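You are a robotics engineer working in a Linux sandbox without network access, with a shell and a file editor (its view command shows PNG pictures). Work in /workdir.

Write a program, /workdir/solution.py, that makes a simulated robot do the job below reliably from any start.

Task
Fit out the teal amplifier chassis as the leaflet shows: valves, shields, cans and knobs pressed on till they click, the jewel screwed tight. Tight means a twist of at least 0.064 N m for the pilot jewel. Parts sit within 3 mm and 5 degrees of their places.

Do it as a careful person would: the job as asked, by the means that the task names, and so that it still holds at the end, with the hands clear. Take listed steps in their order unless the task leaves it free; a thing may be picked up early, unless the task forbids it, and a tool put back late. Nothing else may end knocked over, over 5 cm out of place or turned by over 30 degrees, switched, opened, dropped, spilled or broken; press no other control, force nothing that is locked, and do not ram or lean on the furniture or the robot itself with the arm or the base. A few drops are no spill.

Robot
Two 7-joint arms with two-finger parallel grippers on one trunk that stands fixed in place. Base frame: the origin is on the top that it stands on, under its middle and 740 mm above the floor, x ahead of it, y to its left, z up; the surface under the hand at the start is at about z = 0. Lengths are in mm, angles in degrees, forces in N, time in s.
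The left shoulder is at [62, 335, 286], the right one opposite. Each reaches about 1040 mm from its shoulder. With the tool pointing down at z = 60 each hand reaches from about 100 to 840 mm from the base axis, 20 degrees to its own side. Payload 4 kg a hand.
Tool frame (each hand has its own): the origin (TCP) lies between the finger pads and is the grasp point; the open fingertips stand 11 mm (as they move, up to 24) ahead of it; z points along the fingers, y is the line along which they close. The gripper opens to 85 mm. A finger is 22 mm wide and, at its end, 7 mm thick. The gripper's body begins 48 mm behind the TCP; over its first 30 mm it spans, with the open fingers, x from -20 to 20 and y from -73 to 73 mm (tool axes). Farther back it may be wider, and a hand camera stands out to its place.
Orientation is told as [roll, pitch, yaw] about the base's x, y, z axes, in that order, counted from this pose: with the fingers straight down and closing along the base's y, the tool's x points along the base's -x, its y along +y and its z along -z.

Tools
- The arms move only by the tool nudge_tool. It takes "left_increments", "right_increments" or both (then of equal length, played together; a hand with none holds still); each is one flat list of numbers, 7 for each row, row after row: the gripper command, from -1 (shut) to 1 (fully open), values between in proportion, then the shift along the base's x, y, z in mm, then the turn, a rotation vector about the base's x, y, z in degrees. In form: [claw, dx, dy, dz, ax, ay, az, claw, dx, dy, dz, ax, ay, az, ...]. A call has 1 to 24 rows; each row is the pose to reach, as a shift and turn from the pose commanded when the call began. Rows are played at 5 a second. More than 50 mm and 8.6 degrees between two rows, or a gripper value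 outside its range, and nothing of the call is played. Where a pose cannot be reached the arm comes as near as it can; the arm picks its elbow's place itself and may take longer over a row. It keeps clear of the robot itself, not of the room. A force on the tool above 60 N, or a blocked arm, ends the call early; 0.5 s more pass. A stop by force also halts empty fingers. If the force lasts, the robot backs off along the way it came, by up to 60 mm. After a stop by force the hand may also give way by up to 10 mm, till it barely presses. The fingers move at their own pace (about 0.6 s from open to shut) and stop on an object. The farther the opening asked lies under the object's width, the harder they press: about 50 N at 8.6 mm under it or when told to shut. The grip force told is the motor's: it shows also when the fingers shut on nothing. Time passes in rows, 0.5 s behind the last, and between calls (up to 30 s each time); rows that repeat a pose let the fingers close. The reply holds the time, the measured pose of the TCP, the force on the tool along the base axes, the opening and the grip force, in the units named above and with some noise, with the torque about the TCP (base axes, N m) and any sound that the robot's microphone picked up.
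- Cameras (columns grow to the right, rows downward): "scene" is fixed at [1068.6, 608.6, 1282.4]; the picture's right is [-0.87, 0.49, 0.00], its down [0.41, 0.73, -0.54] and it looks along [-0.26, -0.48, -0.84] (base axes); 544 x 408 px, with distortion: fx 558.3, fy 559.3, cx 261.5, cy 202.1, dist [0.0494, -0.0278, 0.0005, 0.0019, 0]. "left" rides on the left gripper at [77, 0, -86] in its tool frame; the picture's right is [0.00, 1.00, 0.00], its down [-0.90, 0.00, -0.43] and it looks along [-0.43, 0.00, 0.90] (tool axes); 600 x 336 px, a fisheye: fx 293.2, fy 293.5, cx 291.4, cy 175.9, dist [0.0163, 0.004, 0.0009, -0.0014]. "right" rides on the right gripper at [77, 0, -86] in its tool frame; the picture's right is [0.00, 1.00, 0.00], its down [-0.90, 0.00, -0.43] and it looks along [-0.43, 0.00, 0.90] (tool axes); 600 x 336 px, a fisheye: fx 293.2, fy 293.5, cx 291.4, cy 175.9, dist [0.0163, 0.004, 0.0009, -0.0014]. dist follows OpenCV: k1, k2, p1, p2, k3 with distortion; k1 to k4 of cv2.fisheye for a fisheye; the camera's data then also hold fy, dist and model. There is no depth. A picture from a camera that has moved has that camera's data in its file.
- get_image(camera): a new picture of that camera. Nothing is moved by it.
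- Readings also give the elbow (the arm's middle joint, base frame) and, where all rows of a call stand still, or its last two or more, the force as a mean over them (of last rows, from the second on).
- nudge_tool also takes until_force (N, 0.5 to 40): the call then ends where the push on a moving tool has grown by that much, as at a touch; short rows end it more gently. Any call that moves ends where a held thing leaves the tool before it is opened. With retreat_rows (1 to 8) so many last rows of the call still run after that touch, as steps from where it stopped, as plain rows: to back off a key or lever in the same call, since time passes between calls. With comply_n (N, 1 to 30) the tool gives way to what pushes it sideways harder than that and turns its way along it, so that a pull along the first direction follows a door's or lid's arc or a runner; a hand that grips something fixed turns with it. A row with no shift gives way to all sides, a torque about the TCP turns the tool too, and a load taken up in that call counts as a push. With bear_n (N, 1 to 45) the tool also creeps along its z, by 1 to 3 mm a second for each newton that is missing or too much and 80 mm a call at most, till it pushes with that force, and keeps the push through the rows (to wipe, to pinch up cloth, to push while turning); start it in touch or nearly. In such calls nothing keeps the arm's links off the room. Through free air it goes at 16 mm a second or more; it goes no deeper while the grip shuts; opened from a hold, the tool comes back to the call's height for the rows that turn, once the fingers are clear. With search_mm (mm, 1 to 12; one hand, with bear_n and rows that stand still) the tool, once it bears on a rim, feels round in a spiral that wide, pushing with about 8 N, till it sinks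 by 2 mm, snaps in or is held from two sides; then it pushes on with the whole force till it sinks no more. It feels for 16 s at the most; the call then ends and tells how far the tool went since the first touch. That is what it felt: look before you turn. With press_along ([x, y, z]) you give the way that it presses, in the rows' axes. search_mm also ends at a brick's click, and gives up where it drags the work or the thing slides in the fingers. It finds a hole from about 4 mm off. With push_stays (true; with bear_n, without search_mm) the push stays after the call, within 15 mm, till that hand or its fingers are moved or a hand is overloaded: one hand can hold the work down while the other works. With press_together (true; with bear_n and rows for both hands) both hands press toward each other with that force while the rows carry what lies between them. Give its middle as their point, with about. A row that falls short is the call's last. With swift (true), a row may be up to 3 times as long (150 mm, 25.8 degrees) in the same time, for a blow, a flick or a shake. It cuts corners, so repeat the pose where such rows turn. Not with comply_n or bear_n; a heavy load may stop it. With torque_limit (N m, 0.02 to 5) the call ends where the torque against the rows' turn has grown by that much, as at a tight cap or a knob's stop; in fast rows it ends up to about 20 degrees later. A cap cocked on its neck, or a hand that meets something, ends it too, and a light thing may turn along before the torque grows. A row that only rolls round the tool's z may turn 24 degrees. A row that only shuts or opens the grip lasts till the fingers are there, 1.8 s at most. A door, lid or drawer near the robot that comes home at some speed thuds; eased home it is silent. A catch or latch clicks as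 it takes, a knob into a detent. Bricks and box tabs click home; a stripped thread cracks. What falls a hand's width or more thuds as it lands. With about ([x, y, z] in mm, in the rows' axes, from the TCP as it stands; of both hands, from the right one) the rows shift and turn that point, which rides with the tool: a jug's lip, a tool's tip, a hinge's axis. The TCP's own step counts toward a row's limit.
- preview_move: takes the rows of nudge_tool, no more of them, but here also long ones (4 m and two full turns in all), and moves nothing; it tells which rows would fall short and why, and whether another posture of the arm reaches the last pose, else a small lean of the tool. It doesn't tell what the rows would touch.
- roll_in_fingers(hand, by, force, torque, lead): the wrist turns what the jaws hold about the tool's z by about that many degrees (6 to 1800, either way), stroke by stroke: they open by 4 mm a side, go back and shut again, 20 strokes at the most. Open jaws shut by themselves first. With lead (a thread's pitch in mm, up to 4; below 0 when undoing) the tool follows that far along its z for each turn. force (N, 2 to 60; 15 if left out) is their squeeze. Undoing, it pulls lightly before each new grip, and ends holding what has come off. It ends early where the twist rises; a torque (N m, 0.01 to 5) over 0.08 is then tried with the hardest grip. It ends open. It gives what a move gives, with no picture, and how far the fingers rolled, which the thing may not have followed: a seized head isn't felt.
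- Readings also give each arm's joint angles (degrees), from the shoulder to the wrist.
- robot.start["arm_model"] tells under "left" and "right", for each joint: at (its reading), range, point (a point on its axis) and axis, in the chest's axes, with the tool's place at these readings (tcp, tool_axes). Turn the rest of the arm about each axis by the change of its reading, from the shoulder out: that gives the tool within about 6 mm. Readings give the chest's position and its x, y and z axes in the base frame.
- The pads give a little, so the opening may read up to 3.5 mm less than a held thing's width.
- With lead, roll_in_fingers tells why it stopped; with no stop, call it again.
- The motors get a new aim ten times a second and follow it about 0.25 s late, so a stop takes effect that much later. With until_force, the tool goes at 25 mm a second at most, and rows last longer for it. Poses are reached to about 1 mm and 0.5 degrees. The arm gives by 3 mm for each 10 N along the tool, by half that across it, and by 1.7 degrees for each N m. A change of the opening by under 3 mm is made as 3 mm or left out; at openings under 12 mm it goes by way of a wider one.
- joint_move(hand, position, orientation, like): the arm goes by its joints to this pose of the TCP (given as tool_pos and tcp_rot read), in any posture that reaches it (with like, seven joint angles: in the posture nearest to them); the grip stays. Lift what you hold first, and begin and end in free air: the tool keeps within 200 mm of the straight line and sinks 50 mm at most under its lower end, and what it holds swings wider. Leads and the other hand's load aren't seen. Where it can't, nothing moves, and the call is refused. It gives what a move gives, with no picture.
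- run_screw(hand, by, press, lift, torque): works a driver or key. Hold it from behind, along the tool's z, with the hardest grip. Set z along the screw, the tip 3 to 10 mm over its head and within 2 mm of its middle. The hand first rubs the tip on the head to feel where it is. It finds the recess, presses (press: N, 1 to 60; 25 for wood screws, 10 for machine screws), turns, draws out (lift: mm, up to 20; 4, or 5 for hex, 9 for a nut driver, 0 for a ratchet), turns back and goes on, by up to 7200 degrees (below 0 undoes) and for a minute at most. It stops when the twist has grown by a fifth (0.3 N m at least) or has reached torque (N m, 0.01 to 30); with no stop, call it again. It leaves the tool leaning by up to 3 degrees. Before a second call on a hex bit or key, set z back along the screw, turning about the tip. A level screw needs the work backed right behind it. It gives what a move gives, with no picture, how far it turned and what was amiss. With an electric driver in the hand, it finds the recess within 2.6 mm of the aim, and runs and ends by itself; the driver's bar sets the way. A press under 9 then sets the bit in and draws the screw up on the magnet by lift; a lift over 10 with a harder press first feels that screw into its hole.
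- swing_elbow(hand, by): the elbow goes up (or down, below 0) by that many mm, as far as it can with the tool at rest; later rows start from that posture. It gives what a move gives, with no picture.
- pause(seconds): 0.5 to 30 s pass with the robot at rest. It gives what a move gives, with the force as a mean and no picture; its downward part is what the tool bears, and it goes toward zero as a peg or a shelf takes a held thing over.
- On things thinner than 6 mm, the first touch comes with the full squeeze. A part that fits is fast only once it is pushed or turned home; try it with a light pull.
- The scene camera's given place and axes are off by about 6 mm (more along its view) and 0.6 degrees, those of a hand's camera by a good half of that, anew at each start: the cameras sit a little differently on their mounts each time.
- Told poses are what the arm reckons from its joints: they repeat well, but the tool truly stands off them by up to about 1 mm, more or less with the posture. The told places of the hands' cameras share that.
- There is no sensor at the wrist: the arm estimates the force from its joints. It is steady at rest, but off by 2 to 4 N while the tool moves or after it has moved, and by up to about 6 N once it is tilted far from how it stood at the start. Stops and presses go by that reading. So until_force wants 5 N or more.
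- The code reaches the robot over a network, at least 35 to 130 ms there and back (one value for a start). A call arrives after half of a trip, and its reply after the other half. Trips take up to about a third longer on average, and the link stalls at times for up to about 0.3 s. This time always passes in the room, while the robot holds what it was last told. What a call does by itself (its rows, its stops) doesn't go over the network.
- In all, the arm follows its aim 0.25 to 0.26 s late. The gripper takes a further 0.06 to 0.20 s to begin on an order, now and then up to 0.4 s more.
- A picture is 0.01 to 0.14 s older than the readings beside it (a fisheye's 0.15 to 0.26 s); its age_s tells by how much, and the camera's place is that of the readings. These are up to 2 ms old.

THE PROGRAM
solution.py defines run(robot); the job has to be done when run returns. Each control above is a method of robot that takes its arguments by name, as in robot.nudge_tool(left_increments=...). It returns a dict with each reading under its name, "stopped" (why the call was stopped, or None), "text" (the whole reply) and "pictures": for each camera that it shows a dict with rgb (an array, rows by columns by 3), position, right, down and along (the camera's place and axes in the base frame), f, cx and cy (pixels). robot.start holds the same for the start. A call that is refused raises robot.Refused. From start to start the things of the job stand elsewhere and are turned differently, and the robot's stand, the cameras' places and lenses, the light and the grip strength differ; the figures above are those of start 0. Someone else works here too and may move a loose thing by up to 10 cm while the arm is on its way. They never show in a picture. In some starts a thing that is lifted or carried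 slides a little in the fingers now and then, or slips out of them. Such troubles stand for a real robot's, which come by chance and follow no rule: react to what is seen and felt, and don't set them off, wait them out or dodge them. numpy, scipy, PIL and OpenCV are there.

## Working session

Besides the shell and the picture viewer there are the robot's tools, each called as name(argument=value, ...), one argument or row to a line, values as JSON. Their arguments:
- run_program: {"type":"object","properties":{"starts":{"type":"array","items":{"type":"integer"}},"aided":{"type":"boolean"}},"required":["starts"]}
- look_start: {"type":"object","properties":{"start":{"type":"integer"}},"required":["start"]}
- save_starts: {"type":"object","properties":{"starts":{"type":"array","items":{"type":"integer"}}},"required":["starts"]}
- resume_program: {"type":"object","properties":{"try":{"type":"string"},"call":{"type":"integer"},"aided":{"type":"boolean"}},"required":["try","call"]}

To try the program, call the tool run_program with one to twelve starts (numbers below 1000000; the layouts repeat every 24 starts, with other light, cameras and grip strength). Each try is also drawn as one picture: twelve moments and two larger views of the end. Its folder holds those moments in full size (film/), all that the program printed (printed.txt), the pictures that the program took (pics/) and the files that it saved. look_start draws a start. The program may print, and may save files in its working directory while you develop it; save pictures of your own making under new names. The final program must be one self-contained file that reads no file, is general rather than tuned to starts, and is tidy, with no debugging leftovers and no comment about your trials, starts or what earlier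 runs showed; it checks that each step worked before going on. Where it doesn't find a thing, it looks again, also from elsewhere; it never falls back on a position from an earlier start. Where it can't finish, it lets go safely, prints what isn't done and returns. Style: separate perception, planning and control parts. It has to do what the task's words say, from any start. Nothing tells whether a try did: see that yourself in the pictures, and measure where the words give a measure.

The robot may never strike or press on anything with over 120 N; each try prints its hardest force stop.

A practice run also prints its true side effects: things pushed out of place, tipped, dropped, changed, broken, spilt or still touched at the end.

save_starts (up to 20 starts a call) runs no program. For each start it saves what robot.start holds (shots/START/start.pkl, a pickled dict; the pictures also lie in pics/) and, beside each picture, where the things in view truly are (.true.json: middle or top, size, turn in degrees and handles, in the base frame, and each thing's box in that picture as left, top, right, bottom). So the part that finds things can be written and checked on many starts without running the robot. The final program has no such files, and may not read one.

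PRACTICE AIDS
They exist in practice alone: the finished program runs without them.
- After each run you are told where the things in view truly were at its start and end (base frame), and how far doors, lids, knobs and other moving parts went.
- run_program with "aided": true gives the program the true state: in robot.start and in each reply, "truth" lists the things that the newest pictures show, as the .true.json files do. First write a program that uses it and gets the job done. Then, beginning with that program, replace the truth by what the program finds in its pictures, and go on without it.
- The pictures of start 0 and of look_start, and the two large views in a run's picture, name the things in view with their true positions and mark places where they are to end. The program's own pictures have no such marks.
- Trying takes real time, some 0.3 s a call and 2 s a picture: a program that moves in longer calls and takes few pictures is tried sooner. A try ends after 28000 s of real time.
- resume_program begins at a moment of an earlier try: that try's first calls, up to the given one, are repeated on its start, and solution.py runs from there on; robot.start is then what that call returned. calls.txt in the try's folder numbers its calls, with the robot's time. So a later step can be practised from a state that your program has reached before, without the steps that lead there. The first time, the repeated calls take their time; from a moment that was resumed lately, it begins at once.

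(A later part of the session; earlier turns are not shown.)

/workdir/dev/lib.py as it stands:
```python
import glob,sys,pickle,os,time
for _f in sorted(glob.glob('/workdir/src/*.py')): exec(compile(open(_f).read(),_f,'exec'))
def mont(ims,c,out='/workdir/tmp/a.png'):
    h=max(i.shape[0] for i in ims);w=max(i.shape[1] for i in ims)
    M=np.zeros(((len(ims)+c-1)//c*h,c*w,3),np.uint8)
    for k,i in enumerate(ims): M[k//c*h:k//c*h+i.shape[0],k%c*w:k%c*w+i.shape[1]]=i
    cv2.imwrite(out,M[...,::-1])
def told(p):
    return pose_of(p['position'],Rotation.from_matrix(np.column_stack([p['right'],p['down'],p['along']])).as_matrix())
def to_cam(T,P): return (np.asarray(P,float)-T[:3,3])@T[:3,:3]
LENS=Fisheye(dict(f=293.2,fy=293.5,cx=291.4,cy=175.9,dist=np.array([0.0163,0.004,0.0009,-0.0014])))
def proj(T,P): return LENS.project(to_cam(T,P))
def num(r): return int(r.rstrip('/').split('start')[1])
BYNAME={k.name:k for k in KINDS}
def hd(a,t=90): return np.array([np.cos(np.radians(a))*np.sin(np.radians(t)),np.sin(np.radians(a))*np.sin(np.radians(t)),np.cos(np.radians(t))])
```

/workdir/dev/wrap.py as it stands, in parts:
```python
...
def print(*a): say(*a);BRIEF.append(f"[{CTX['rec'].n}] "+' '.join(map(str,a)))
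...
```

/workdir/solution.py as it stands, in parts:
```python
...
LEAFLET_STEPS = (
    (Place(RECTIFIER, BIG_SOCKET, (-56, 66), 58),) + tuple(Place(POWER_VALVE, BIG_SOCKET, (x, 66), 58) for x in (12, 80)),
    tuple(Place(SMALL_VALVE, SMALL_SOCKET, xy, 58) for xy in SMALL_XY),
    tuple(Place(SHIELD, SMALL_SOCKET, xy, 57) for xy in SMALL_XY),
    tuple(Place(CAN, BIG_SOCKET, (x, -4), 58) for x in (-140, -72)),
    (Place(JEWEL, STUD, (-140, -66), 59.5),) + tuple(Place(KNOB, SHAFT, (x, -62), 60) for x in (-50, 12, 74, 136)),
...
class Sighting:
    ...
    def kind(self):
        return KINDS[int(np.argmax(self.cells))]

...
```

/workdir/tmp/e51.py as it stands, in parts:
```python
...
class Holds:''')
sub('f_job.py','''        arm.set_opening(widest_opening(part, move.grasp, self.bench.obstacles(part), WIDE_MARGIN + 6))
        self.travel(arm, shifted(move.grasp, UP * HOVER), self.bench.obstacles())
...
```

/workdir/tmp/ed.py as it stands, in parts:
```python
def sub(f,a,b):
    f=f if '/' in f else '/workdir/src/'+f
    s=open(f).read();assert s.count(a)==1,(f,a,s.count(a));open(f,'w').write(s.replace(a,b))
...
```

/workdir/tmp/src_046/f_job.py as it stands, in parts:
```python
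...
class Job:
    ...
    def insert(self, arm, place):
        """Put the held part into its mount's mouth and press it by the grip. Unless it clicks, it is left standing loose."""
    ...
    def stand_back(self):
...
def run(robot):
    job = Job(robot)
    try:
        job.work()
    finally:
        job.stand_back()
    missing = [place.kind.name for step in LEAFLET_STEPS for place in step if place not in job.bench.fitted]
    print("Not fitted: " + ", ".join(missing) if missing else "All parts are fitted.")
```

```bash
cd /workdir && python3 - <<'E'
import sys; sys.path.insert(0,'tmp')
from ed import sub
sub('f_job.py','''        job.stand_back()
    missing = [place.kind.name for step in LEAFLET_STEPS for place in step if place not in job.bench.fitted]
    print("Not fitted: " + ", ".join(missing) if missing else "All parts are fitted.")''','''        job.stand_back()
        missing = [place.kind.name for step in LEAFLET_STEPS for place in step if place not in job.bench.fitted]
        print("Not fitted: " + ", ".join(missing) if missing else "All parts are fitted.")''')
E
python3 build.py && python3 -m py_compile solution.py && awk 'length>130' solution.py | wc -l && (python3 -m pyflakes solution.py 2>&1 | head) ; cp solution.py tmp/sol_048.py; diff <(cut -c1-200 tmp/sol_047.py) <(cut -c1-200 solution.py) | grep -c '^>' ; sed -n 1,30p tmp/t3.py
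```

```text
0
python3.13: No module named pyflakes
19
import sys;sys.path.insert(0,'/workdir/dev')
from label import *
np.set_printoptions(suppress=True,precision=1,linewidth=180)
S=pickle.load(open('/workdir/tmp/scenes.pkl','rb'));L=pickle.load(open('/workdir/tmp/leaflet.pkl','rb'));MS=pickle.load(open('/workdir/tmp/matshift.pkl','rb'))
runs={num(r):r for r in glob.glob('/workdir/runs/01[0-2]_*')}
def bench_of(n):
    b=Bench([]);b.chassis=pickle.load(open(runs[n]+'/cal.pkl','rb'))['chassis'];mat=np.add((640,10),MS[n]);b.board=level_pose(*mat,0)
    b.scenery=[(level_pose(*L[n][:3])@pose_of(np.zeros(3),turn([0,1,0],-27))@pose_of(UP*148.5,np.eye(3)),LEAFLET_HALF),(pose_of([285+MS[n][0],-415+MS[n][1],60],np.eye(3)),(125,105,90))]
    b.loose=[Body(BYNAME[k],np.array(p,float),a) for k,p,a,_ in S[n]]+[q for q in fixed_bodies(b.chassis,mat) if q.kind is LEAD_PLUG]
    return b
if __name__=='__main__':
  print([len(grips_of(k)[0]) for k in PART_KINDS])
  for n in map(int,sys.argv[1:]):
    b=bench_of(n);P=Planner(b);t=time.time();out=[]
    for step in LEAFLET_STEPS:
        for place in step:
            s=place.kind.name.split()[0][:3]+':'
            for it in range(5):
                ms=[m for m in [P.next_move(place,0,[])] if m]
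                if not ms:
                    s+='FAIL'+str([(p.centre.round().tolist(),int(p.tilt)) for p in b.loose if p.kind is place.kind]);b.loose.remove([p for p in b.loose if p.kind is place.kind][0]);break
                m=max(ms,key=lambda m:m.merit);b.loose.remove(m.part)
                g=np.linalg.inv(m.part.frame)@m.grasp
                s+=f"{m.side[0]}{int(angle_between(m.grasp[:3,2],-UP)+.5)}/{int(angle_between(g[:3,2],-UP)+.5)}d{tip_ahead(m.part.kind.width)-(np.linalg.inv(g)[2,3]-np.linalg.inv(g)[0,3]*np.linalg.inv(g)[2,2]/(np.linalg.inv(g)[0,2]+1e-9) if abs(g[2,2])<.6 else -75):.0f}({m.merit:.0f}){'' if m.final else 'U' if m.goal.tilt<1 else 'L'}"
                if m.final: break
                b.loose.append(m.goal)
            b.fitted.append(place);out.append(s)
    print(n,int(time.time()-t),' '.join(out),flush=True)
```

```bash
cd /workdir && timeout 500 python3 tmp/t3.py 6 12 2>&1 | cut -c1-600; cmp solution.py tmp/sol_048.py && echo ok
```

```text
[536, 498, 558, 548, 553, 504, 480]
6 49 rec:l31/60d5(6) pow:l0/0d98(13) pow:r31/60d-1(4)Ur0/0d98(13) sma:l45/45d99(7) sma:r45/45d99(4) sma:l0/90d9(1)Ll15/75d5(4)Ll30/60d2(8) val:r30/60d5(10) val:r15/105d2(2)Lr30/60d5(6)Ur15/15d99(12) val:l15/90d2(2)Ll30/60d5(11) cap:r31/60d5(7) cap:r47/30d98(9)Ur0/0d98(13) pil:r15/15d99(10) con:r15/15d99(13) con:r15/15d99(13) con:l15/15d99(13) con:l15/15d99(13)
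12 35 rec:r31/60d5(8) pow:l0/0d98(13) pow:l46/45d98(8) sma:l60/30d99(9) sma:l0/90d5(5)Ll45/45d99(9) sma:r29/60d2(3)Ul15/15d99(13) val:r30/60d5(9) val:l15/75d5(6)Ll60/30d99(10) val:r15/105d5(5)Lr60/30d99(9) cap:r15/90d5(7)Lr30/60d5(11) cap:r46/60d5(7)Ur0/0d98(13) pil:r0/90d5(1)Lr0/90d5(1)Lr30/60d5(5)Ur0/0d99(13) con:r0/0d99(13) con:l15/15d99(13) con:l0/0d99(13) con:r11/0d99(9)Ur15/15d99(13)
ok
```

run_program(
  starts=[126,127,128,129,130,131,132,133,134,135,136,137],
)

```text
start 126: the program ran to its end; ended at 1795 s after 875 calls; force stops 0; side effects: none; picture: runs/048_start126/film.png
truly, at the start (base frame, mm): valve amplifier chassis middle [615.0, 10.0, 62.0], turned 90.0 degrees; small valve middle [587.0, 385.0, 22.0], turned 173.0 degrees; small valve middle [673.0, 405.0, 10.0], turned 92.0 degrees; small valve middle [580.0, 237.0, 22.0], turned 75.0 degrees; valve shield middle [547.0, 406.0, 13.0], turned 88.0 degrees; valve shield middle [582.0, 297.0, 25.0], turned 105.0 degrees; valve shield middle [792.0, -199.0, 25.0], turned -104.0 degrees; power valve middle [779.0, -399.0, 18.0], turned 112.0 degrees; power valve middle [525.0, 270.0, 60.0], turned -90.0 degrees; rectifier valve middle [437.0, -273.0, 16.0], turned -120.0 degrees; capacitor can middle [618.0, -407.0, 16.0], turned -94.0 degrees; capacitor can middle [670.0, -401.0, 20.0], turned -141.0 degrees; control knob middle [744.0, -216.0, 22.0], turned -78.0 degrees; control knob middle [750.0, -271.0, 22.0], turned 22.0 degrees; control knob middle [672.0, 292.0, 22.0], turned -50.0 degrees; control knob middle [740.0, 280.0, 22.0], turned -75.0 degrees
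truly, at the end (base frame, mm): valve amplifier chassis middle [616.0, 10.0, 62.0], turned 90.0 degrees; small valve middle [614.0, 10.0, 86.0], turned 85.0 degrees; small valve middle [614.0, 72.0, 86.0], turned -61.0 degrees; valve shield middle [614.0, 134.0, 88.0], turned 133.0 degrees; valve shield middle [614.0, 10.0, 88.0], turned -57.0 degrees; valve shield middle [614.0, 72.0, 88.0], turned -126.0 degrees; power valve middle [550.0, 90.0, 105.0], turned -94.0 degrees; power valve middle [550.0, 22.0, 105.0], turned 78.0 degrees; rectifier valve middle [550.0, -46.0, 98.0], turned 44.0 degrees; capacitor can middle [620.0, -130.0, 88.0], turned 110.0 degrees; capacitor can middle [620.0, -62.0, 88.0], turned -149.0 degrees; control knob middle [678.0, 146.0, 70.0], turned 20.0 degrees; control knob middle [678.0, 84.0, 70.0], turned -45.0 degrees; control knob middle [678.0, 22.0, 70.0], turned -68.0 degrees; control knob middle [678.0, -40.0, 70.0], turned -96.0 degrees; pilot jewel middle [682.0, -130.0, 71.0], turned 144.0 degrees
All parts are fitted.

start 127: the program ran to its end; ended at 1939 s after 916 calls; force stops 0; side effects: none; picture: runs/048_start127/film.png
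truly, at the start (base frame, mm): valve amplifier chassis middle [615.0, 60.0, 62.0], turned 90.0 degrees; small valve middle [487.0, 459.0, 15.0], turned -43.0 degrees; small valve middle [704.0, 337.0, 22.0], turned -7.0 degrees; small valve middle [660.0, 368.0, 22.0], turned 125.0 degrees; valve shield middle [574.0, 467.0, 19.0], turned 133.0 degrees; valve shield middle [712.0, 471.0, 15.0], turned -118.0 degrees; valve shield middle [807.0, -348.0, 13.0], turned -64.0 degrees; power valve middle [602.0, -345.0, 25.0], turned -59.0 degrees; power valve middle [525.0, 320.0, 60.0], turned -90.0 degrees; rectifier valve middle [825.0, -183.0, 21.0], turned -42.0 degrees; capacitor can middle [443.0, -130.0, 16.0], turned -177.0 degrees; capacitor can middle [727.0, -335.0, 24.0], turned -99.0 degrees; control knob middle [553.0, -359.0, 10.0], turned -90.0 degrees; control knob middle [682.0, -156.0, 22.0], turned 161.0 degrees; control knob middle [734.0, 299.0, 22.0], turned -89.0 degrees; control knob middle [750.0, 395.0, 22.0], turned -90.0 degrees
truly, at the end (base frame, mm): valve amplifier chassis middle [616.0, 60.0, 62.0], turned 90.0 degrees; small valve middle [614.0, 122.0, 86.0], turned 101.0 degrees; small valve middle [614.0, 60.0, 86.0], turned -65.0 degrees; valve shield middle [614.0, 122.0, 88.0], turned 29.0 degrees; valve shield middle [614.0, 184.0, 88.0], turned 93.0 degrees; valve shield middle [614.0, 60.0, 88.0], turned -143.0 degrees; power valve middle [550.0, 140.0, 105.0], turned -6.0 degrees; power valve middle [550.0, 72.0, 105.0], turned -106.0 degrees; rectifier valve middle [550.0, 4.0, 98.0], turned -36.0 degrees; capacitor can middle [620.0, -80.0, 88.0], turned 74.0 degrees; capacitor can middle [620.0, -12.0, 88.0],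 turned 126.0 degrees; control knob middle [678.0, 196.0, 70.0], turned -137.0 degrees; control knob middle [678.0, 72.0, 70.0], turned 102.0 degrees; control knob middle [678.0, 10.0, 70.0], turned -89.0 degrees; control knob middle [678.0, 134.0, 70.0], turned 180.0 degrees; pilot jewel middle [682.0, -80.0, 71.0], turned -105.0 degrees
valve shield: something is in the part's way
valve shield: the part is not where it was
All parts are fitted.

start 128: the program ran to its end; ended at 1894 s after 898 calls; force stops 0; side effects: none; picture: runs/048_start128/film.png
truly, at the start (base frame, mm): valve amplifier chassis middle [615.0, 10.0, 62.0], turned 90.0 degrees; small valve middle [723.0, 413.0, 10.0], turned -45.0 degrees; small valve middle [628.0, 228.0, 22.0], turned 89.0 degrees; small valve middle [601.0, 431.0, 10.0], turned 66.0 degrees; valve shield middle [676.0, 312.0, 25.0], turned 91.0 degrees; valve shield middle [567.0, 343.0, 25.0], turned 165.0 degrees; valve shield middle [674.0, -211.0, 25.0], turned -104.0 degrees; power valve middle [666.0, -263.0, 30.0], turned -136.0 degrees; power valve middle [525.0, 270.0, 60.0], turned -90.0 degrees; rectifier valve middle [516.0, -460.0, 16.0], turned 113.0 degrees; capacitor can middle [648.0, -447.0, 19.0], turned -170.0 degrees; capacitor can middle [551.0, -208.0, 28.0], turned 19.0 degrees; control knob middle [819.0, -183.0, 10.0], turned -97.0 degrees; control knob middle [547.0, -382.0, 16.0], turned -173.0 degrees; control knob middle [724.0, 362.0, 22.0], turned 130.0 degrees; control knob middle [621.0, 290.0, 22.0], turned -60.0 degrees
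truly, at the end (base frame, mm): valve amplifier chassis middle [616.0, 10.0, 62.0], turned 90.0 degrees; small valve middle [614.0, 72.0, 86.0], turned 100.0 degrees; small valve middle [614.0, 9.0, 86.0], turned 138.0 degrees; valve shield middle [614.0, 72.0, 88.0], turned 56.0 degrees; valve shield middle [614.0, 10.0, 88.0], turned 71.0 degrees; valve shield middle [614.0, 134.0, 88.0], turned -59.0 degrees; power valve middle [550.0, 90.0, 105.0], turned 145.0 degrees; power valve middle [550.0, 22.0, 105.0], turned -110.0 degrees; rectifier valve middle [550.0, -47.0, 98.0], turned -157.0 degrees; capacitor can middle [620.0, -62.0, 88.0], turned -138.0 degrees; capacitor can middle [620.0, -130.0, 88.0], turned -18.0 degrees; control knob middle [678.0, 84.0, 70.0], turned -88.0 degrees; control knob middle [678.0, 146.0, 70.0], turned -127.0 degrees; control knob middle [678.0, -40.0, 70.0], turned 127.0 degrees; control knob middle [678.0, 22.0, 70.0], turned -105.0 degrees; pilot jewel middle [682.0, -130.0, 71.0], turned -77.0 degrees
All parts are fitted.

start 129: the program ran to its end; ended at 2041 s after 971 calls; force stops 0; side effects: none; picture: runs/048_start129/film.png
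truly, at the start (base frame, mm): valve amplifier chassis middle [696.0, 21.0, 62.0], turned 1.0 degrees; small valve middle [656.0, 284.0, 22.0], turned 42.0 degrees; small valve middle [623.0, 461.0, 10.0], turned 69.0 degrees; small valve middle [760.0, 355.0, 22.0], turned 99.0 degrees; valve shield middle [674.0, 335.0, 25.0], turned -131.0 degrees; valve shield middle [677.0, 467.0, 18.0], turned 155.0 degrees; valve shield middle [658.0, -243.0, 25.0], turned -95.0 degrees; power valve middle [682.0, -146.0, 30.0], turned -172.0 degrees; power valve middle [547.0, 455.0, 26.0], turned 43.0 degrees; rectifier valve middle [649.0, -349.0, 21.0], turned -31.0 degrees; capacitor can middle [749.0, -359.0, 16.0], turned -72.0 degrees; capacitor can middle [624.0, -176.0, 28.0], turned -41.0 degrees; control knob middle [504.0, -207.0, 12.0], turned -94.0 degrees; control knob middle [843.0, -155.0, 22.0], turned 134.0 degrees; control knob middle [758.0, 413.0, 22.0], turned -148.0 degrees; control knob middle [612.0, 305.0, 22.0], turned 170.0 degrees
truly, at the end (base frame, mm): valve amplifier chassis middle [697.0, 20.0, 62.0], turned 1.0 degrees; small valve middle [758.0, 24.0, 86.0], turned -139.0 degrees; small valve middle [697.0, 22.0, 86.0], turned -96.0 degrees; valve shield middle [821.0, 25.0, 88.0], turned 67.0 degrees; valve shield middle [759.0, 24.0, 88.0], turned 46.0 degrees; valve shield middle [697.0, 22.0, 88.0], turned -167.0 degrees; power valve middle [707.0, 87.0, 105.0], turned -78.0 degrees; power valve middle [775.0, 88.0, 105.0], turned 62.0 degrees; rectifier valve middle [639.0, 85.0, 98.0], turned 177.0 degrees; capacitor can middle [557.0, 13.0, 88.0], turned -78.0 degrees; capacitor can middle [625.0, 15.0, 88.0], turned -141.0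 degrees; control knob middle [648.0, -43.0, 70.0], turned 139.0 degrees; control knob middle [834.0, -38.0, 70.0], turned 162.0 degrees; control knob middle [772.0, -40.0, 70.0], turned 166.0 degrees; control knob middle [710.0, -41.0, 70.0], turned 146.0 degrees; pilot jewel middle [558.0, -49.0, 71.0], turned -26.0 degrees
valve shield: the part slipped out
All parts are fitted.

start 130: the program ran to its end; ended at 1771 s after 827 calls; force stops 0; side effects: none; picture: runs/048_start130/film.png
truly, at the start (base frame, mm): valve amplifier chassis middle [594.0, 17.0, 62.0], turned -1.0 degrees; small valve middle [654.0, 348.0, 22.0], turned -73.0 degrees; small valve middle [626.0, 286.0, 22.0], turned 151.0 degrees; small valve middle [602.0, 359.0, 22.0], turned -135.0 degrees; valve shield middle [678.0, 278.0, 25.0], turned -1.0 degrees; valve shield middle [529.0, 282.0, 25.0], turned -106.0 degrees; valve shield middle [760.0, -331.0, 13.0], turned 65.0 degrees; power valve middle [395.0, -137.0, 18.0], turned -165.0 degrees; power valve middle [475.0, 320.0, 60.0], turned -90.0 degrees; rectifier valve middle [444.0, -366.0, 16.0], turned -31.0 degrees; capacitor can middle [581.0, -352.0, 16.0], turned 12.0 degrees; capacitor can middle [646.0, -336.0, 23.0], turned -103.0 degrees; control knob middle [766.0, -220.0, 10.0], turned 1.0 degrees; control knob middle [417.0, -288.0, 15.0], turned -26.0 degrees; control knob middle [537.0, 464.0, 10.0], turned -3.0 degrees; control knob middle [615.0, 455.0, 12.0], turned 31.0 degrees
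truly, at the end (base frame, mm): valve amplifier chassis middle [595.0, 17.0, 62.0], turned -1.0 degrees; small valve middle [595.0, 19.0, 86.0], turned -63.0 degrees; small valve middle [657.0, 18.0, 86.0], turned -138.0 degrees; valve shield middle [657.0, 18.0, 88.0], turned 32.0 degrees; valve shield middle [595.0, 19.0, 88.0], turned -89.0 degrees; valve shield middle [719.0, 18.0, 88.0], turned -104.0 degrees; power valve middle [608.0, 83.0, 105.0], turned 117.0 degrees; power valve middle [676.0, 82.0, 105.0], turned -97.0 degrees; rectifier valve middle [540.0, 83.0, 98.0], turned 5.0 degrees; capacitor can middle [523.0, 14.0, 88.0], turned 72.0 degrees; capacitor can middle [455.0, 14.0, 88.0], turned 157.0 degrees; control knob middle [730.0, -46.0, 70.0], turned 20.0 degrees; control knob middle [606.0, -45.0, 70.0], turned -66.0 degrees; control knob middle [668.0, -46.0, 70.0], turned 87.0 degrees; control knob middle [544.0, -45.0, 70.0], turned 179.0 degrees; pilot jewel middle [454.0, -48.0, 71.0], turned 30.0 degrees
All parts are fitted.

start 131: the program ran to its end; ended at 1751 s after 836 calls; force stops 0; side effects: none; picture: runs/048_start131/film.png
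truly, at the start (base frame, mm): valve amplifier chassis middle [615.0, 10.0, 62.0], turned 90.0 degrees; small valve middle [519.0, 419.0, 10.0], turned 21.0 degrees; small valve middle [714.0, 218.0, 22.0], turned -94.0 degrees; small valve middle [697.0, 379.0, 22.0], turned 46.0 degrees; valve shield middle [521.0, 372.0, 25.0], turned -77.0 degrees; valve shield middle [642.0, 340.0, 25.0], turned 173.0 degrees; valve shield middle [765.0, -261.0, 25.0], turned -158.0 degrees; power valve middle [525.0, -325.0, 60.0], turned -90.0 degrees; power valve middle [619.0, 419.0, 26.0], turned 20.0 degrees; rectifier valve middle [814.0, -361.0, 24.0], turned -101.0 degrees; capacitor can middle [757.0, -398.0, 16.0], turned 118.0 degrees; capacitor can middle [687.0, -399.0, 16.0], turned 59.0 degrees; control knob middle [467.0, -300.0, 10.0], turned -25.0 degrees; control knob middle [514.0, -421.0, 10.0], turned -56.0 degrees; control knob middle [746.0, 338.0, 22.0], turned -106.0 degrees; control knob middle [746.0, 386.0, 22.0], turned -137.0 degrees
truly, at the end (base frame, mm): valve amplifier chassis middle [616.0, 10.0, 62.0], turned 90.0 degrees; small valve middle [614.0, 72.0, 86.0], turned 87.0 degrees; small valve middle [614.0, 10.0, 86.0], turned 84.0 degrees; valve shield middle [614.0, 134.0, 88.0], turned 57.0 degrees; valve shield middle [614.0, 72.0, 88.0], turned 93.0 degrees; valve shield middle [614.0, 10.0, 88.0], turned -92.0 degrees; power valve middle [550.0, 22.0, 105.0], turned 142.0 degrees; power valve middle [550.0, 90.0, 105.0], turned 143.0 degrees; rectifier valve middle [550.0, -46.0, 98.0], turned -64.0 degrees; capacitor can middle [620.0, -62.0, 88.0], turned -145.0 degrees; capacitor can middle [620.0, -130.0, 88.0], turned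 -64.0 degrees; control knob middle [678.0, 146.0, 70.0], turned -145.0 degrees; control knob middle [678.0, 84.0, 70.0], turned -94.0 degrees; control knob middle [678.0, 22.0, 70.0], turned 164.0 degrees; control knob middle [678.0, -40.0, 70.0], turned -115.0 degrees; pilot jewel middle [682.0, -130.0, 71.0], turned 68.0 degrees
All parts are fitted.

start 132: the program ran to its end; ended at 2110 s after 1020 calls; force stops 0; side effects: none; picture: runs/048_start132/film.png
truly, at the start (base frame, mm): valve amplifier chassis middle [565.0, -40.0, 62.0], turned 90.0 degrees; small valve middle [438.0, 306.0, 22.0], turned 119.0 degrees; small valve middle [703.0, 160.0, 22.0], turned 12.0 degrees; small valve middle [528.0, 368.0, 10.0], turned 127.0 degrees; valve shield middle [637.0, 369.0, 13.0], turned 158.0 degrees; valve shield middle [600.0, 286.0, 25.0], turned 146.0 degrees; valve shield middle [760.0, -444.0, 13.0], turned -152.0 degrees; power valve middle [632.0, -337.0, 30.0], turned 54.0 degrees; power valve middle [475.0, 220.0, 60.0], turned -90.0 degrees; rectifier valve middle [402.0, -291.0, 16.0], turned 31.0 degrees; capacitor can middle [491.0, -434.0, 23.0], turned -56.0 degrees; capacitor can middle [555.0, -414.0, 28.0], turned 78.0 degrees; control knob middle [720.0, -257.0, 22.0], turned -173.0 degrees; control knob middle [609.0, -465.0, 12.0], turned 178.0 degrees; control knob middle [523.0, 301.0, 22.0], turned -174.0 degrees; control knob middle [630.0, 224.0, 22.0], turned -87.0 degrees
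truly, at the end (base frame, mm): valve amplifier chassis middle [566.0, -40.0, 62.0], turned 90.0 degrees; valve shield middle [564.0, 84.0, 88.0], turned 55.0 degrees; valve shield middle [564.0, -40.0, 88.0], turned -57.0 degrees; valve shield middle [564.0, 22.0, 88.0], turned -78.0 degrees; power valve middle [500.0, 40.0, 105.0], turned 56.0 degrees; power valve middle [500.0, -28.0, 105.0], turned -78.0 degrees; rectifier valve middle [500.0, -96.0, 98.0], turned 131.0 degrees; capacitor can middle [570.0, -112.0, 88.0], turned -174.0 degrees; capacitor can middle [570.0, -180.0, 88.0], turned -59.0 degrees; control knob middle [628.0, -90.0, 70.0], turned -57.0 degrees; control knob middle [628.0, 96.0, 70.0], turned 178.0 degrees; control knob middle [628.0, 34.0, 70.0], turned -159.0 degrees; control knob middle [628.0, -28.0, 70.0], turned -166.0 degrees; pilot jewel middle [632.0, -180.0, 71.0], turned 99.0 degrees; red patch lead middle [600.0, -495.0, 3.0]; green patch plug middle [393.0, 424.0, 7.0], turned 80.0 degrees
pilot jewel: no part is at hand
All parts are fitted.

start 133: the program ran to its end; ended at 1872 s after 853 calls; force stops 0; side effects: none; picture: runs/048_start133/film.png
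truly, at the start (base frame, mm): valve amplifier chassis middle [533.0, -16.0, 62.0], turned -99.0 degrees; small valve middle [594.0, 280.0, 22.0], turned -95.0 degrees; small valve middle [523.0, 392.0, 10.0], turned -102.0 degrees; small valve middle [594.0, 336.0, 22.0], turned 35.0 degrees; valve shield middle [625.0, 220.0, 43.0], turned -90.0 degrees; valve shield middle [629.0, 370.0, 13.0], turned -48.0 degrees; valve shield middle [528.0, -452.0, 13.0], turned 135.0 degrees; power valve middle [737.0, -317.0, 30.0], turned -109.0 degrees; power valve middle [408.0, 311.0, 24.0], turned 146.0 degrees; rectifier valve middle [727.0, -239.0, 28.0], turned 97.0 degrees; capacitor can middle [341.0, -292.0, 16.0], turned 13.0 degrees; capacitor can middle [364.0, -193.0, 16.0], turned -62.0 degrees; control knob middle [666.0, -419.0, 22.0], turned 115.0 degrees; control knob middle [646.0, -327.0, 22.0], turned -4.0 degrees; control knob middle [674.0, 249.0, 22.0], turned -87.0 degrees; control knob middle [700.0, 152.0, 22.0], turned 24.0 degrees
truly, at the end (base frame, mm): valve amplifier chassis middle [534.0, -16.0, 62.0], turned -99.0 degrees; valve shield middle [536.0, -16.0, 88.0], turned -120.0 degrees; valve shield middle [516.0, -139.0, 88.0], turned -21.0 degrees; valve shield middle [526.0, -77.0, 88.0], turned 132.0 degrees; power valve middle [597.0, -38.0, 105.0], turned -49.0 degrees; power valve middle [586.0, -105.0, 105.0], turned -160.0 degrees; rectifier valve middle [608.0, 29.0, 98.0], turned -79.0 degrees; capacitor can middle [552.0, 123.0, 88.0], turned 92.0 degrees; capacitor can middle [541.0, 56.0, 88.0], turned -45.0 degrees; control knob middle [471.0, -18.0, 70.0], turned 44.0 degrees; control knob middle [481.0, 43.0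, 70.0], turned -160.0 degrees; control knob middle [461.0, -79.0, 70.0], turned -161.0 degrees; control knob middle [451.0, -140.0, 70.0], turned 146.0 degrees; pilot jewel middle [491.0, 133.0, 71.0], turned 156.0 degrees; red patch lead middle [600.0, -496.0, 3.0]; green patch plug middle [393.0, 424.0, 7.0], turned 80.0 degrees
All parts are fitted.

start 134: the program ran to its end; ended at 1982 s after 971 calls; force stops 0; side effects: none; picture: runs/048_start134/film.png
truly, at the start (base frame, mm): valve amplifier chassis middle [595.0, -16.0, 62.0], turned 79.0 degrees; small valve middle [512.0, 308.0, 22.0], turned -22.0 degrees; small valve middle [674.0, 255.0, 22.0], turned -93.0 degrees; small valve middle [585.0, 297.0, 22.0], turned -141.0 degrees; valve shield middle [446.0, 364.0, 18.0], turned 133.0 degrees; valve shield middle [647.0, 324.0, 25.0], turned -164.0 degrees; valve shield middle [577.0, -282.0, 25.0], turned -156.0 degrees; power valve middle [383.0, -305.0, 18.0], turned 114.0 degrees; power valve middle [475.0, 220.0, 60.0], turned -90.0 degrees; rectifier valve middle [722.0, -326.0, 28.0], turned -42.0 degrees; capacitor can middle [436.0, -489.0, 16.0], turned 44.0 degrees; capacitor can middle [657.0, -379.0, 28.0], turned 13.0 degrees; control knob middle [566.0, -456.0, 12.0], turned -56.0 degrees; control knob middle [762.0, -425.0, 15.0], turned 47.0 degrees; control knob middle [700.0, 220.0, 22.0], turned -90.0 degrees; control knob middle [575.0, 360.0, 10.0], turned 147.0 degrees
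truly, at the end (base frame, mm): valve amplifier chassis middle [596.0, -16.0, 62.0], turned 79.0 degrees; valve shield middle [594.0, -16.0, 88.0], turned -93.0 degrees; valve shield middle [618.0, 106.0, 88.0], turned 87.0 degrees; valve shield middle [606.0, 45.0, 88.0], turned -133.0 degrees; power valve middle [547.0, 75.0, 105.0], turned -72.0 degrees; power valve middle [534.0, 8.0, 105.0], turned 39.0 degrees; rectifier valve middle [520.0, -59.0, 98.0], turned 159.0 degrees; capacitor can middle [586.0, -88.0, 88.0], turned 44.0 degrees; capacitor can middle [573.0, -154.0, 88.0], turned -136.0 degrees; control knob middle [659.0, -17.0, 70.0], turned 94.0 degrees; control knob middle [671.0, 44.0, 70.0], turned 130.0 degrees; control knob middle [683.0, 105.0, 70.0], turned -13.0 degrees; control knob middle [647.0, -77.0, 70.0], turned -127.0 degrees; pilot jewel middle [634.0, -166.0, 71.0], turned 80.0 degrees; red patch lead middle [600.0, -496.0, 3.0]; green patch plug middle [393.0, 424.0, 7.0], turned 80.0 degrees
capacitor can: the part did not find the mouth of its mount
All parts are fitted.

start 135: the program ran to its end; ended at 1430 s after 790 calls; force stops 0; side effects: none; picture: runs/048_start135/film.png
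truly, at the start (base frame, mm): valve amplifier chassis middle [666.0, 1.0, 62.0], turned -91.0 degrees; small valve middle [496.0, 423.0, 10.0], turned 50.0 degrees; small valve middle [612.0, 226.0, 22.0], turned 107.0 degrees; small valve middle [532.0, 381.0, 22.0], turned 124.0 degrees; valve shield middle [697.0, 280.0, 25.0], turned -56.0 degrees; valve shield middle [651.0, 369.0, 25.0], turned -73.0 degrees; valve shield middle [569.0, -358.0, 25.0], turned 3.0 degrees; power valve middle [438.0, -180.0, 18.0], turned 177.0 degrees; power valve middle [525.0, 270.0, 60.0], turned -90.0 degrees; rectifier valve middle [424.0, -274.0, 16.0], turned -138.0 degrees; capacitor can middle [768.0, -297.0, 28.0], turned -7.0 degrees; capacitor can middle [493.0, -338.0, 28.0], turned 14.0 degrees; control knob middle [546.0, -409.0, 10.0], turned 43.0 degrees; control knob middle [792.0, -396.0, 10.0], turned 21.0 degrees; control knob middle [700.0, 232.0, 22.0], turned -66.0 degrees; control knob middle [727.0, 425.0, 12.0], turned 180.0 degrees
truly, at the end (base frame, mm): valve amplifier chassis middle [668.0, 2.0, 62.0], turned -91.0 degrees; small valve middle [496.0, 423.0, 10.0], turned 50.0 degrees; small valve middle [613.0, 227.0, 22.0], turned 107.0 degrees; small valve middle [506.0, -5.0, 40.0], turned -13.0 degrees; valve shield middle [698.0, 281.0, 25.0], turned -56.0 degrees; valve shield middle [652.0, 370.0, 25.0], turned -73.0 degrees; valve shield middle [570.0, -358.0, 25.0], turned 3.0 degrees; power valve middle [732.0, -80.0, 105.0], turned -162.0 degrees; power valve middle [733.0, -12.0, 105.0], turned 155.0 degrees; rectifier valve middle [735.0, 56.0, 98.0], turned -143.0 degrees; capacitor can middle [769.0, -297.0, 28.0], turned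 -6.0 degrees; capacitor can middle [494.0, -338.0, 28.0], turned 14.0 degrees; control knob middle [546.0, -409.0, 10.0], turned 43.0 degrees; control knob middle [792.0, -396.0, 10.0], turned 21.0 degrees; control knob middle [701.0, 232.0, 22.0], turned -66.0 degrees; control knob middle [727.0, 425.0, 12.0], turned 180.0 degrees
rectifier valve: the part slipped out
rectifier valve: the part has slid in the fingers
rectifier valve: the part is not in the mouth of its mount
small valve: the part did not click
small valve: the part did not click
small valve: a part was heard to come off
power valve: the part did not click
power valve: the part did not click
power valve: the part did not click
power valve: the part is caught
power valve: the part did not click
power valve: the part did not click
power valve: the part is caught
power valve: the part did not click
power valve: the part did not click
power valve: the part is caught
power valve: the part did not click
Not fitted: power valve, small valve, small valve, small valve, valve shield, valve shield, valve shield, capacitor can, capacitor can, pilot jewel, control knob, control knob, control knob, control knob

start 136: the program ran to its end; ended at 2048 s after 910 calls; force stops 0; side effects: none; picture: runs/048_start136/film.png
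truly, at the start (base frame, mm): valve amplifier chassis middle [674.0, 55.0, 62.0], turned -168.0 degrees; small valve middle [701.0, 261.0, 22.0], turned 106.0 degrees; small valve middle [691.0, 390.0, 22.0], turned -66.0 degrees; small valve middle [568.0, 262.0, 22.0], turned -92.0 degrees; valve shield middle [633.0, 272.0, 25.0], turned -98.0 degrees; valve shield middle [538.0, 454.0, 21.0], turned 178.0 degrees; valve shield middle [751.0, -260.0, 25.0], turned -137.0 degrees; power valve middle [733.0, -340.0, 18.0], turned -91.0 degrees; power valve middle [755.0, 406.0, 30.0], turned -19.0 degrees; rectifier valve middle [642.0, -365.0, 16.0], turned -80.0 degrees; capacitor can middle [747.0, -144.0, 28.0], turned -139.0 degrees; capacitor can middle [826.0, -213.0, 28.0], turned -94.0 degrees; control knob middle [539.0, -182.0, 22.0], turned 30.0 degrees; control knob middle [531.0, -353.0, 10.0], turned -40.0 degrees; control knob middle [643.0, 468.0, 10.0], turned 150.0 degrees; control knob middle [772.0, 304.0, 22.0], turned -54.0 degrees
truly, at the end (base frame, mm): valve amplifier chassis middle [675.0, 55.0, 62.0], turned -168.0 degrees; small valve middle [675.0, 53.0, 86.0], turned 161.0 degrees; small valve middle [615.0, 39.0, 86.0], turned 103.0 degrees; small valve middle [554.0, 26.0, 86.0], turned 101.0 degrees; valve shield middle [554.0, 26.0, 88.0], turned 107.0 degrees; valve shield middle [675.0, 53.0, 88.0], turned -123.0 degrees; valve shield middle [615.0, 39.0, 88.0], turned 72.0 degrees; power valve middle [611.0, -27.0, 105.0], turned -88.0 degrees; power valve middle [677.0, -12.0, 105.0], turned -101.0 degrees; rectifier valve middle [744.0, 2.0, 98.0], turned 83.0 degrees; capacitor can middle [811.0, 89.0, 88.0],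 turned 80.0 degrees; capacitor can middle [744.0, 74.0, 88.0], turned 79.0 degrees; control knob middle [529.0, 86.0, 70.0], turned 89.0 degrees; control knob middle [589.0, 99.0, 70.0], turned -143.0 degrees; control knob middle [650.0, 113.0, 70.0], turned -86.0 degrees; control knob middle [710.0, 126.0, 70.0], turned 171.0 degrees
rectifier valve: the part slipped out
All parts are fitted.

start 137: the program ran to its end; ended at 1864 s after 845 calls; force stops 0; side effects: none; picture: runs/048_start137/film.png
truly, at the start (base frame, mm): valve amplifier chassis middle [567.0, 51.0, 62.0], turned -4.0 degrees; small valve middle [443.0, 327.0, 22.0], turned 71.0 degrees; small valve middle [594.0, 357.0, 10.0], turned -113.0 degrees; small valve middle [608.0, 194.0, 22.0], turned 84.0 degrees; valve shield middle [585.0, 250.0, 25.0], turned 133.0 degrees; valve shield middle [665.0, 261.0, 25.0], turned 88.0 degrees; valve shield middle [544.0, -257.0, 25.0], turned -119.0 degrees; power valve middle [625.0, -465.0, 20.0], turned 179.0 degrees; power valve middle [475.0, 220.0, 60.0], turned -90.0 degrees; rectifier valve middle [332.0, -257.0, 16.0], turned -8.0 degrees; capacitor can middle [739.0, -449.0, 16.0], turned -147.0 degrees; capacitor can middle [442.0, -347.0, 27.0], turned -94.0 degrees; control knob middle [503.0, -330.0, 22.0], turned 5.0 degrees; control knob middle [490.0, -442.0, 12.0], turned 178.0 degrees; control knob middle [520.0, 360.0, 10.0], turned -159.0 degrees; control knob middle [703.0, 360.0, 10.0], turned 139.0 degrees
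truly, at the end (base frame, mm): valve amplifier chassis middle [568.0, 51.0, 62.0], turned -4.0 degrees; small valve middle [630.0, 48.0, 86.0], turned -64.0 degrees; small valve middle [568.0, 53.0, 86.0], turned -140.0 degrees; valve shield middle [692.0, 43.0, 88.0], turned -73.0 degrees; valve shield middle [568.0, 53.0, 88.0], turned -56.0 degrees; valve shield middle [630.0, 48.0, 88.0], turned -170.0 degrees; power valve middle [585.0, 116.0, 105.0], turned 67.0 degrees; power valve middle [653.0, 111.0, 105.0], turned 71.0 degrees; rectifier valve middle [517.0, 121.0, 98.0], turned -4.0 degrees; capacitor can middle [428.0, 57.0, 88.0], turned -59.0 degrees; capacitor can middle [496.0, 52.0, 88.0], turned -146.0 degrees; control knob middle [699.0, -21.0, 70.0], turned -93.0 degrees; control knob middle [514.0, -7.0, 70.0], turned 24.0 degrees; control knob middle [575.0, -12.0, 70.0], turned 159.0 degrees; control knob middle [637.0, -17.0, 70.0], turned -48.0 degrees; pilot jewel middle [424.0, -5.0, 71.0], turned 153.0 degrees
All parts are fitted.
```

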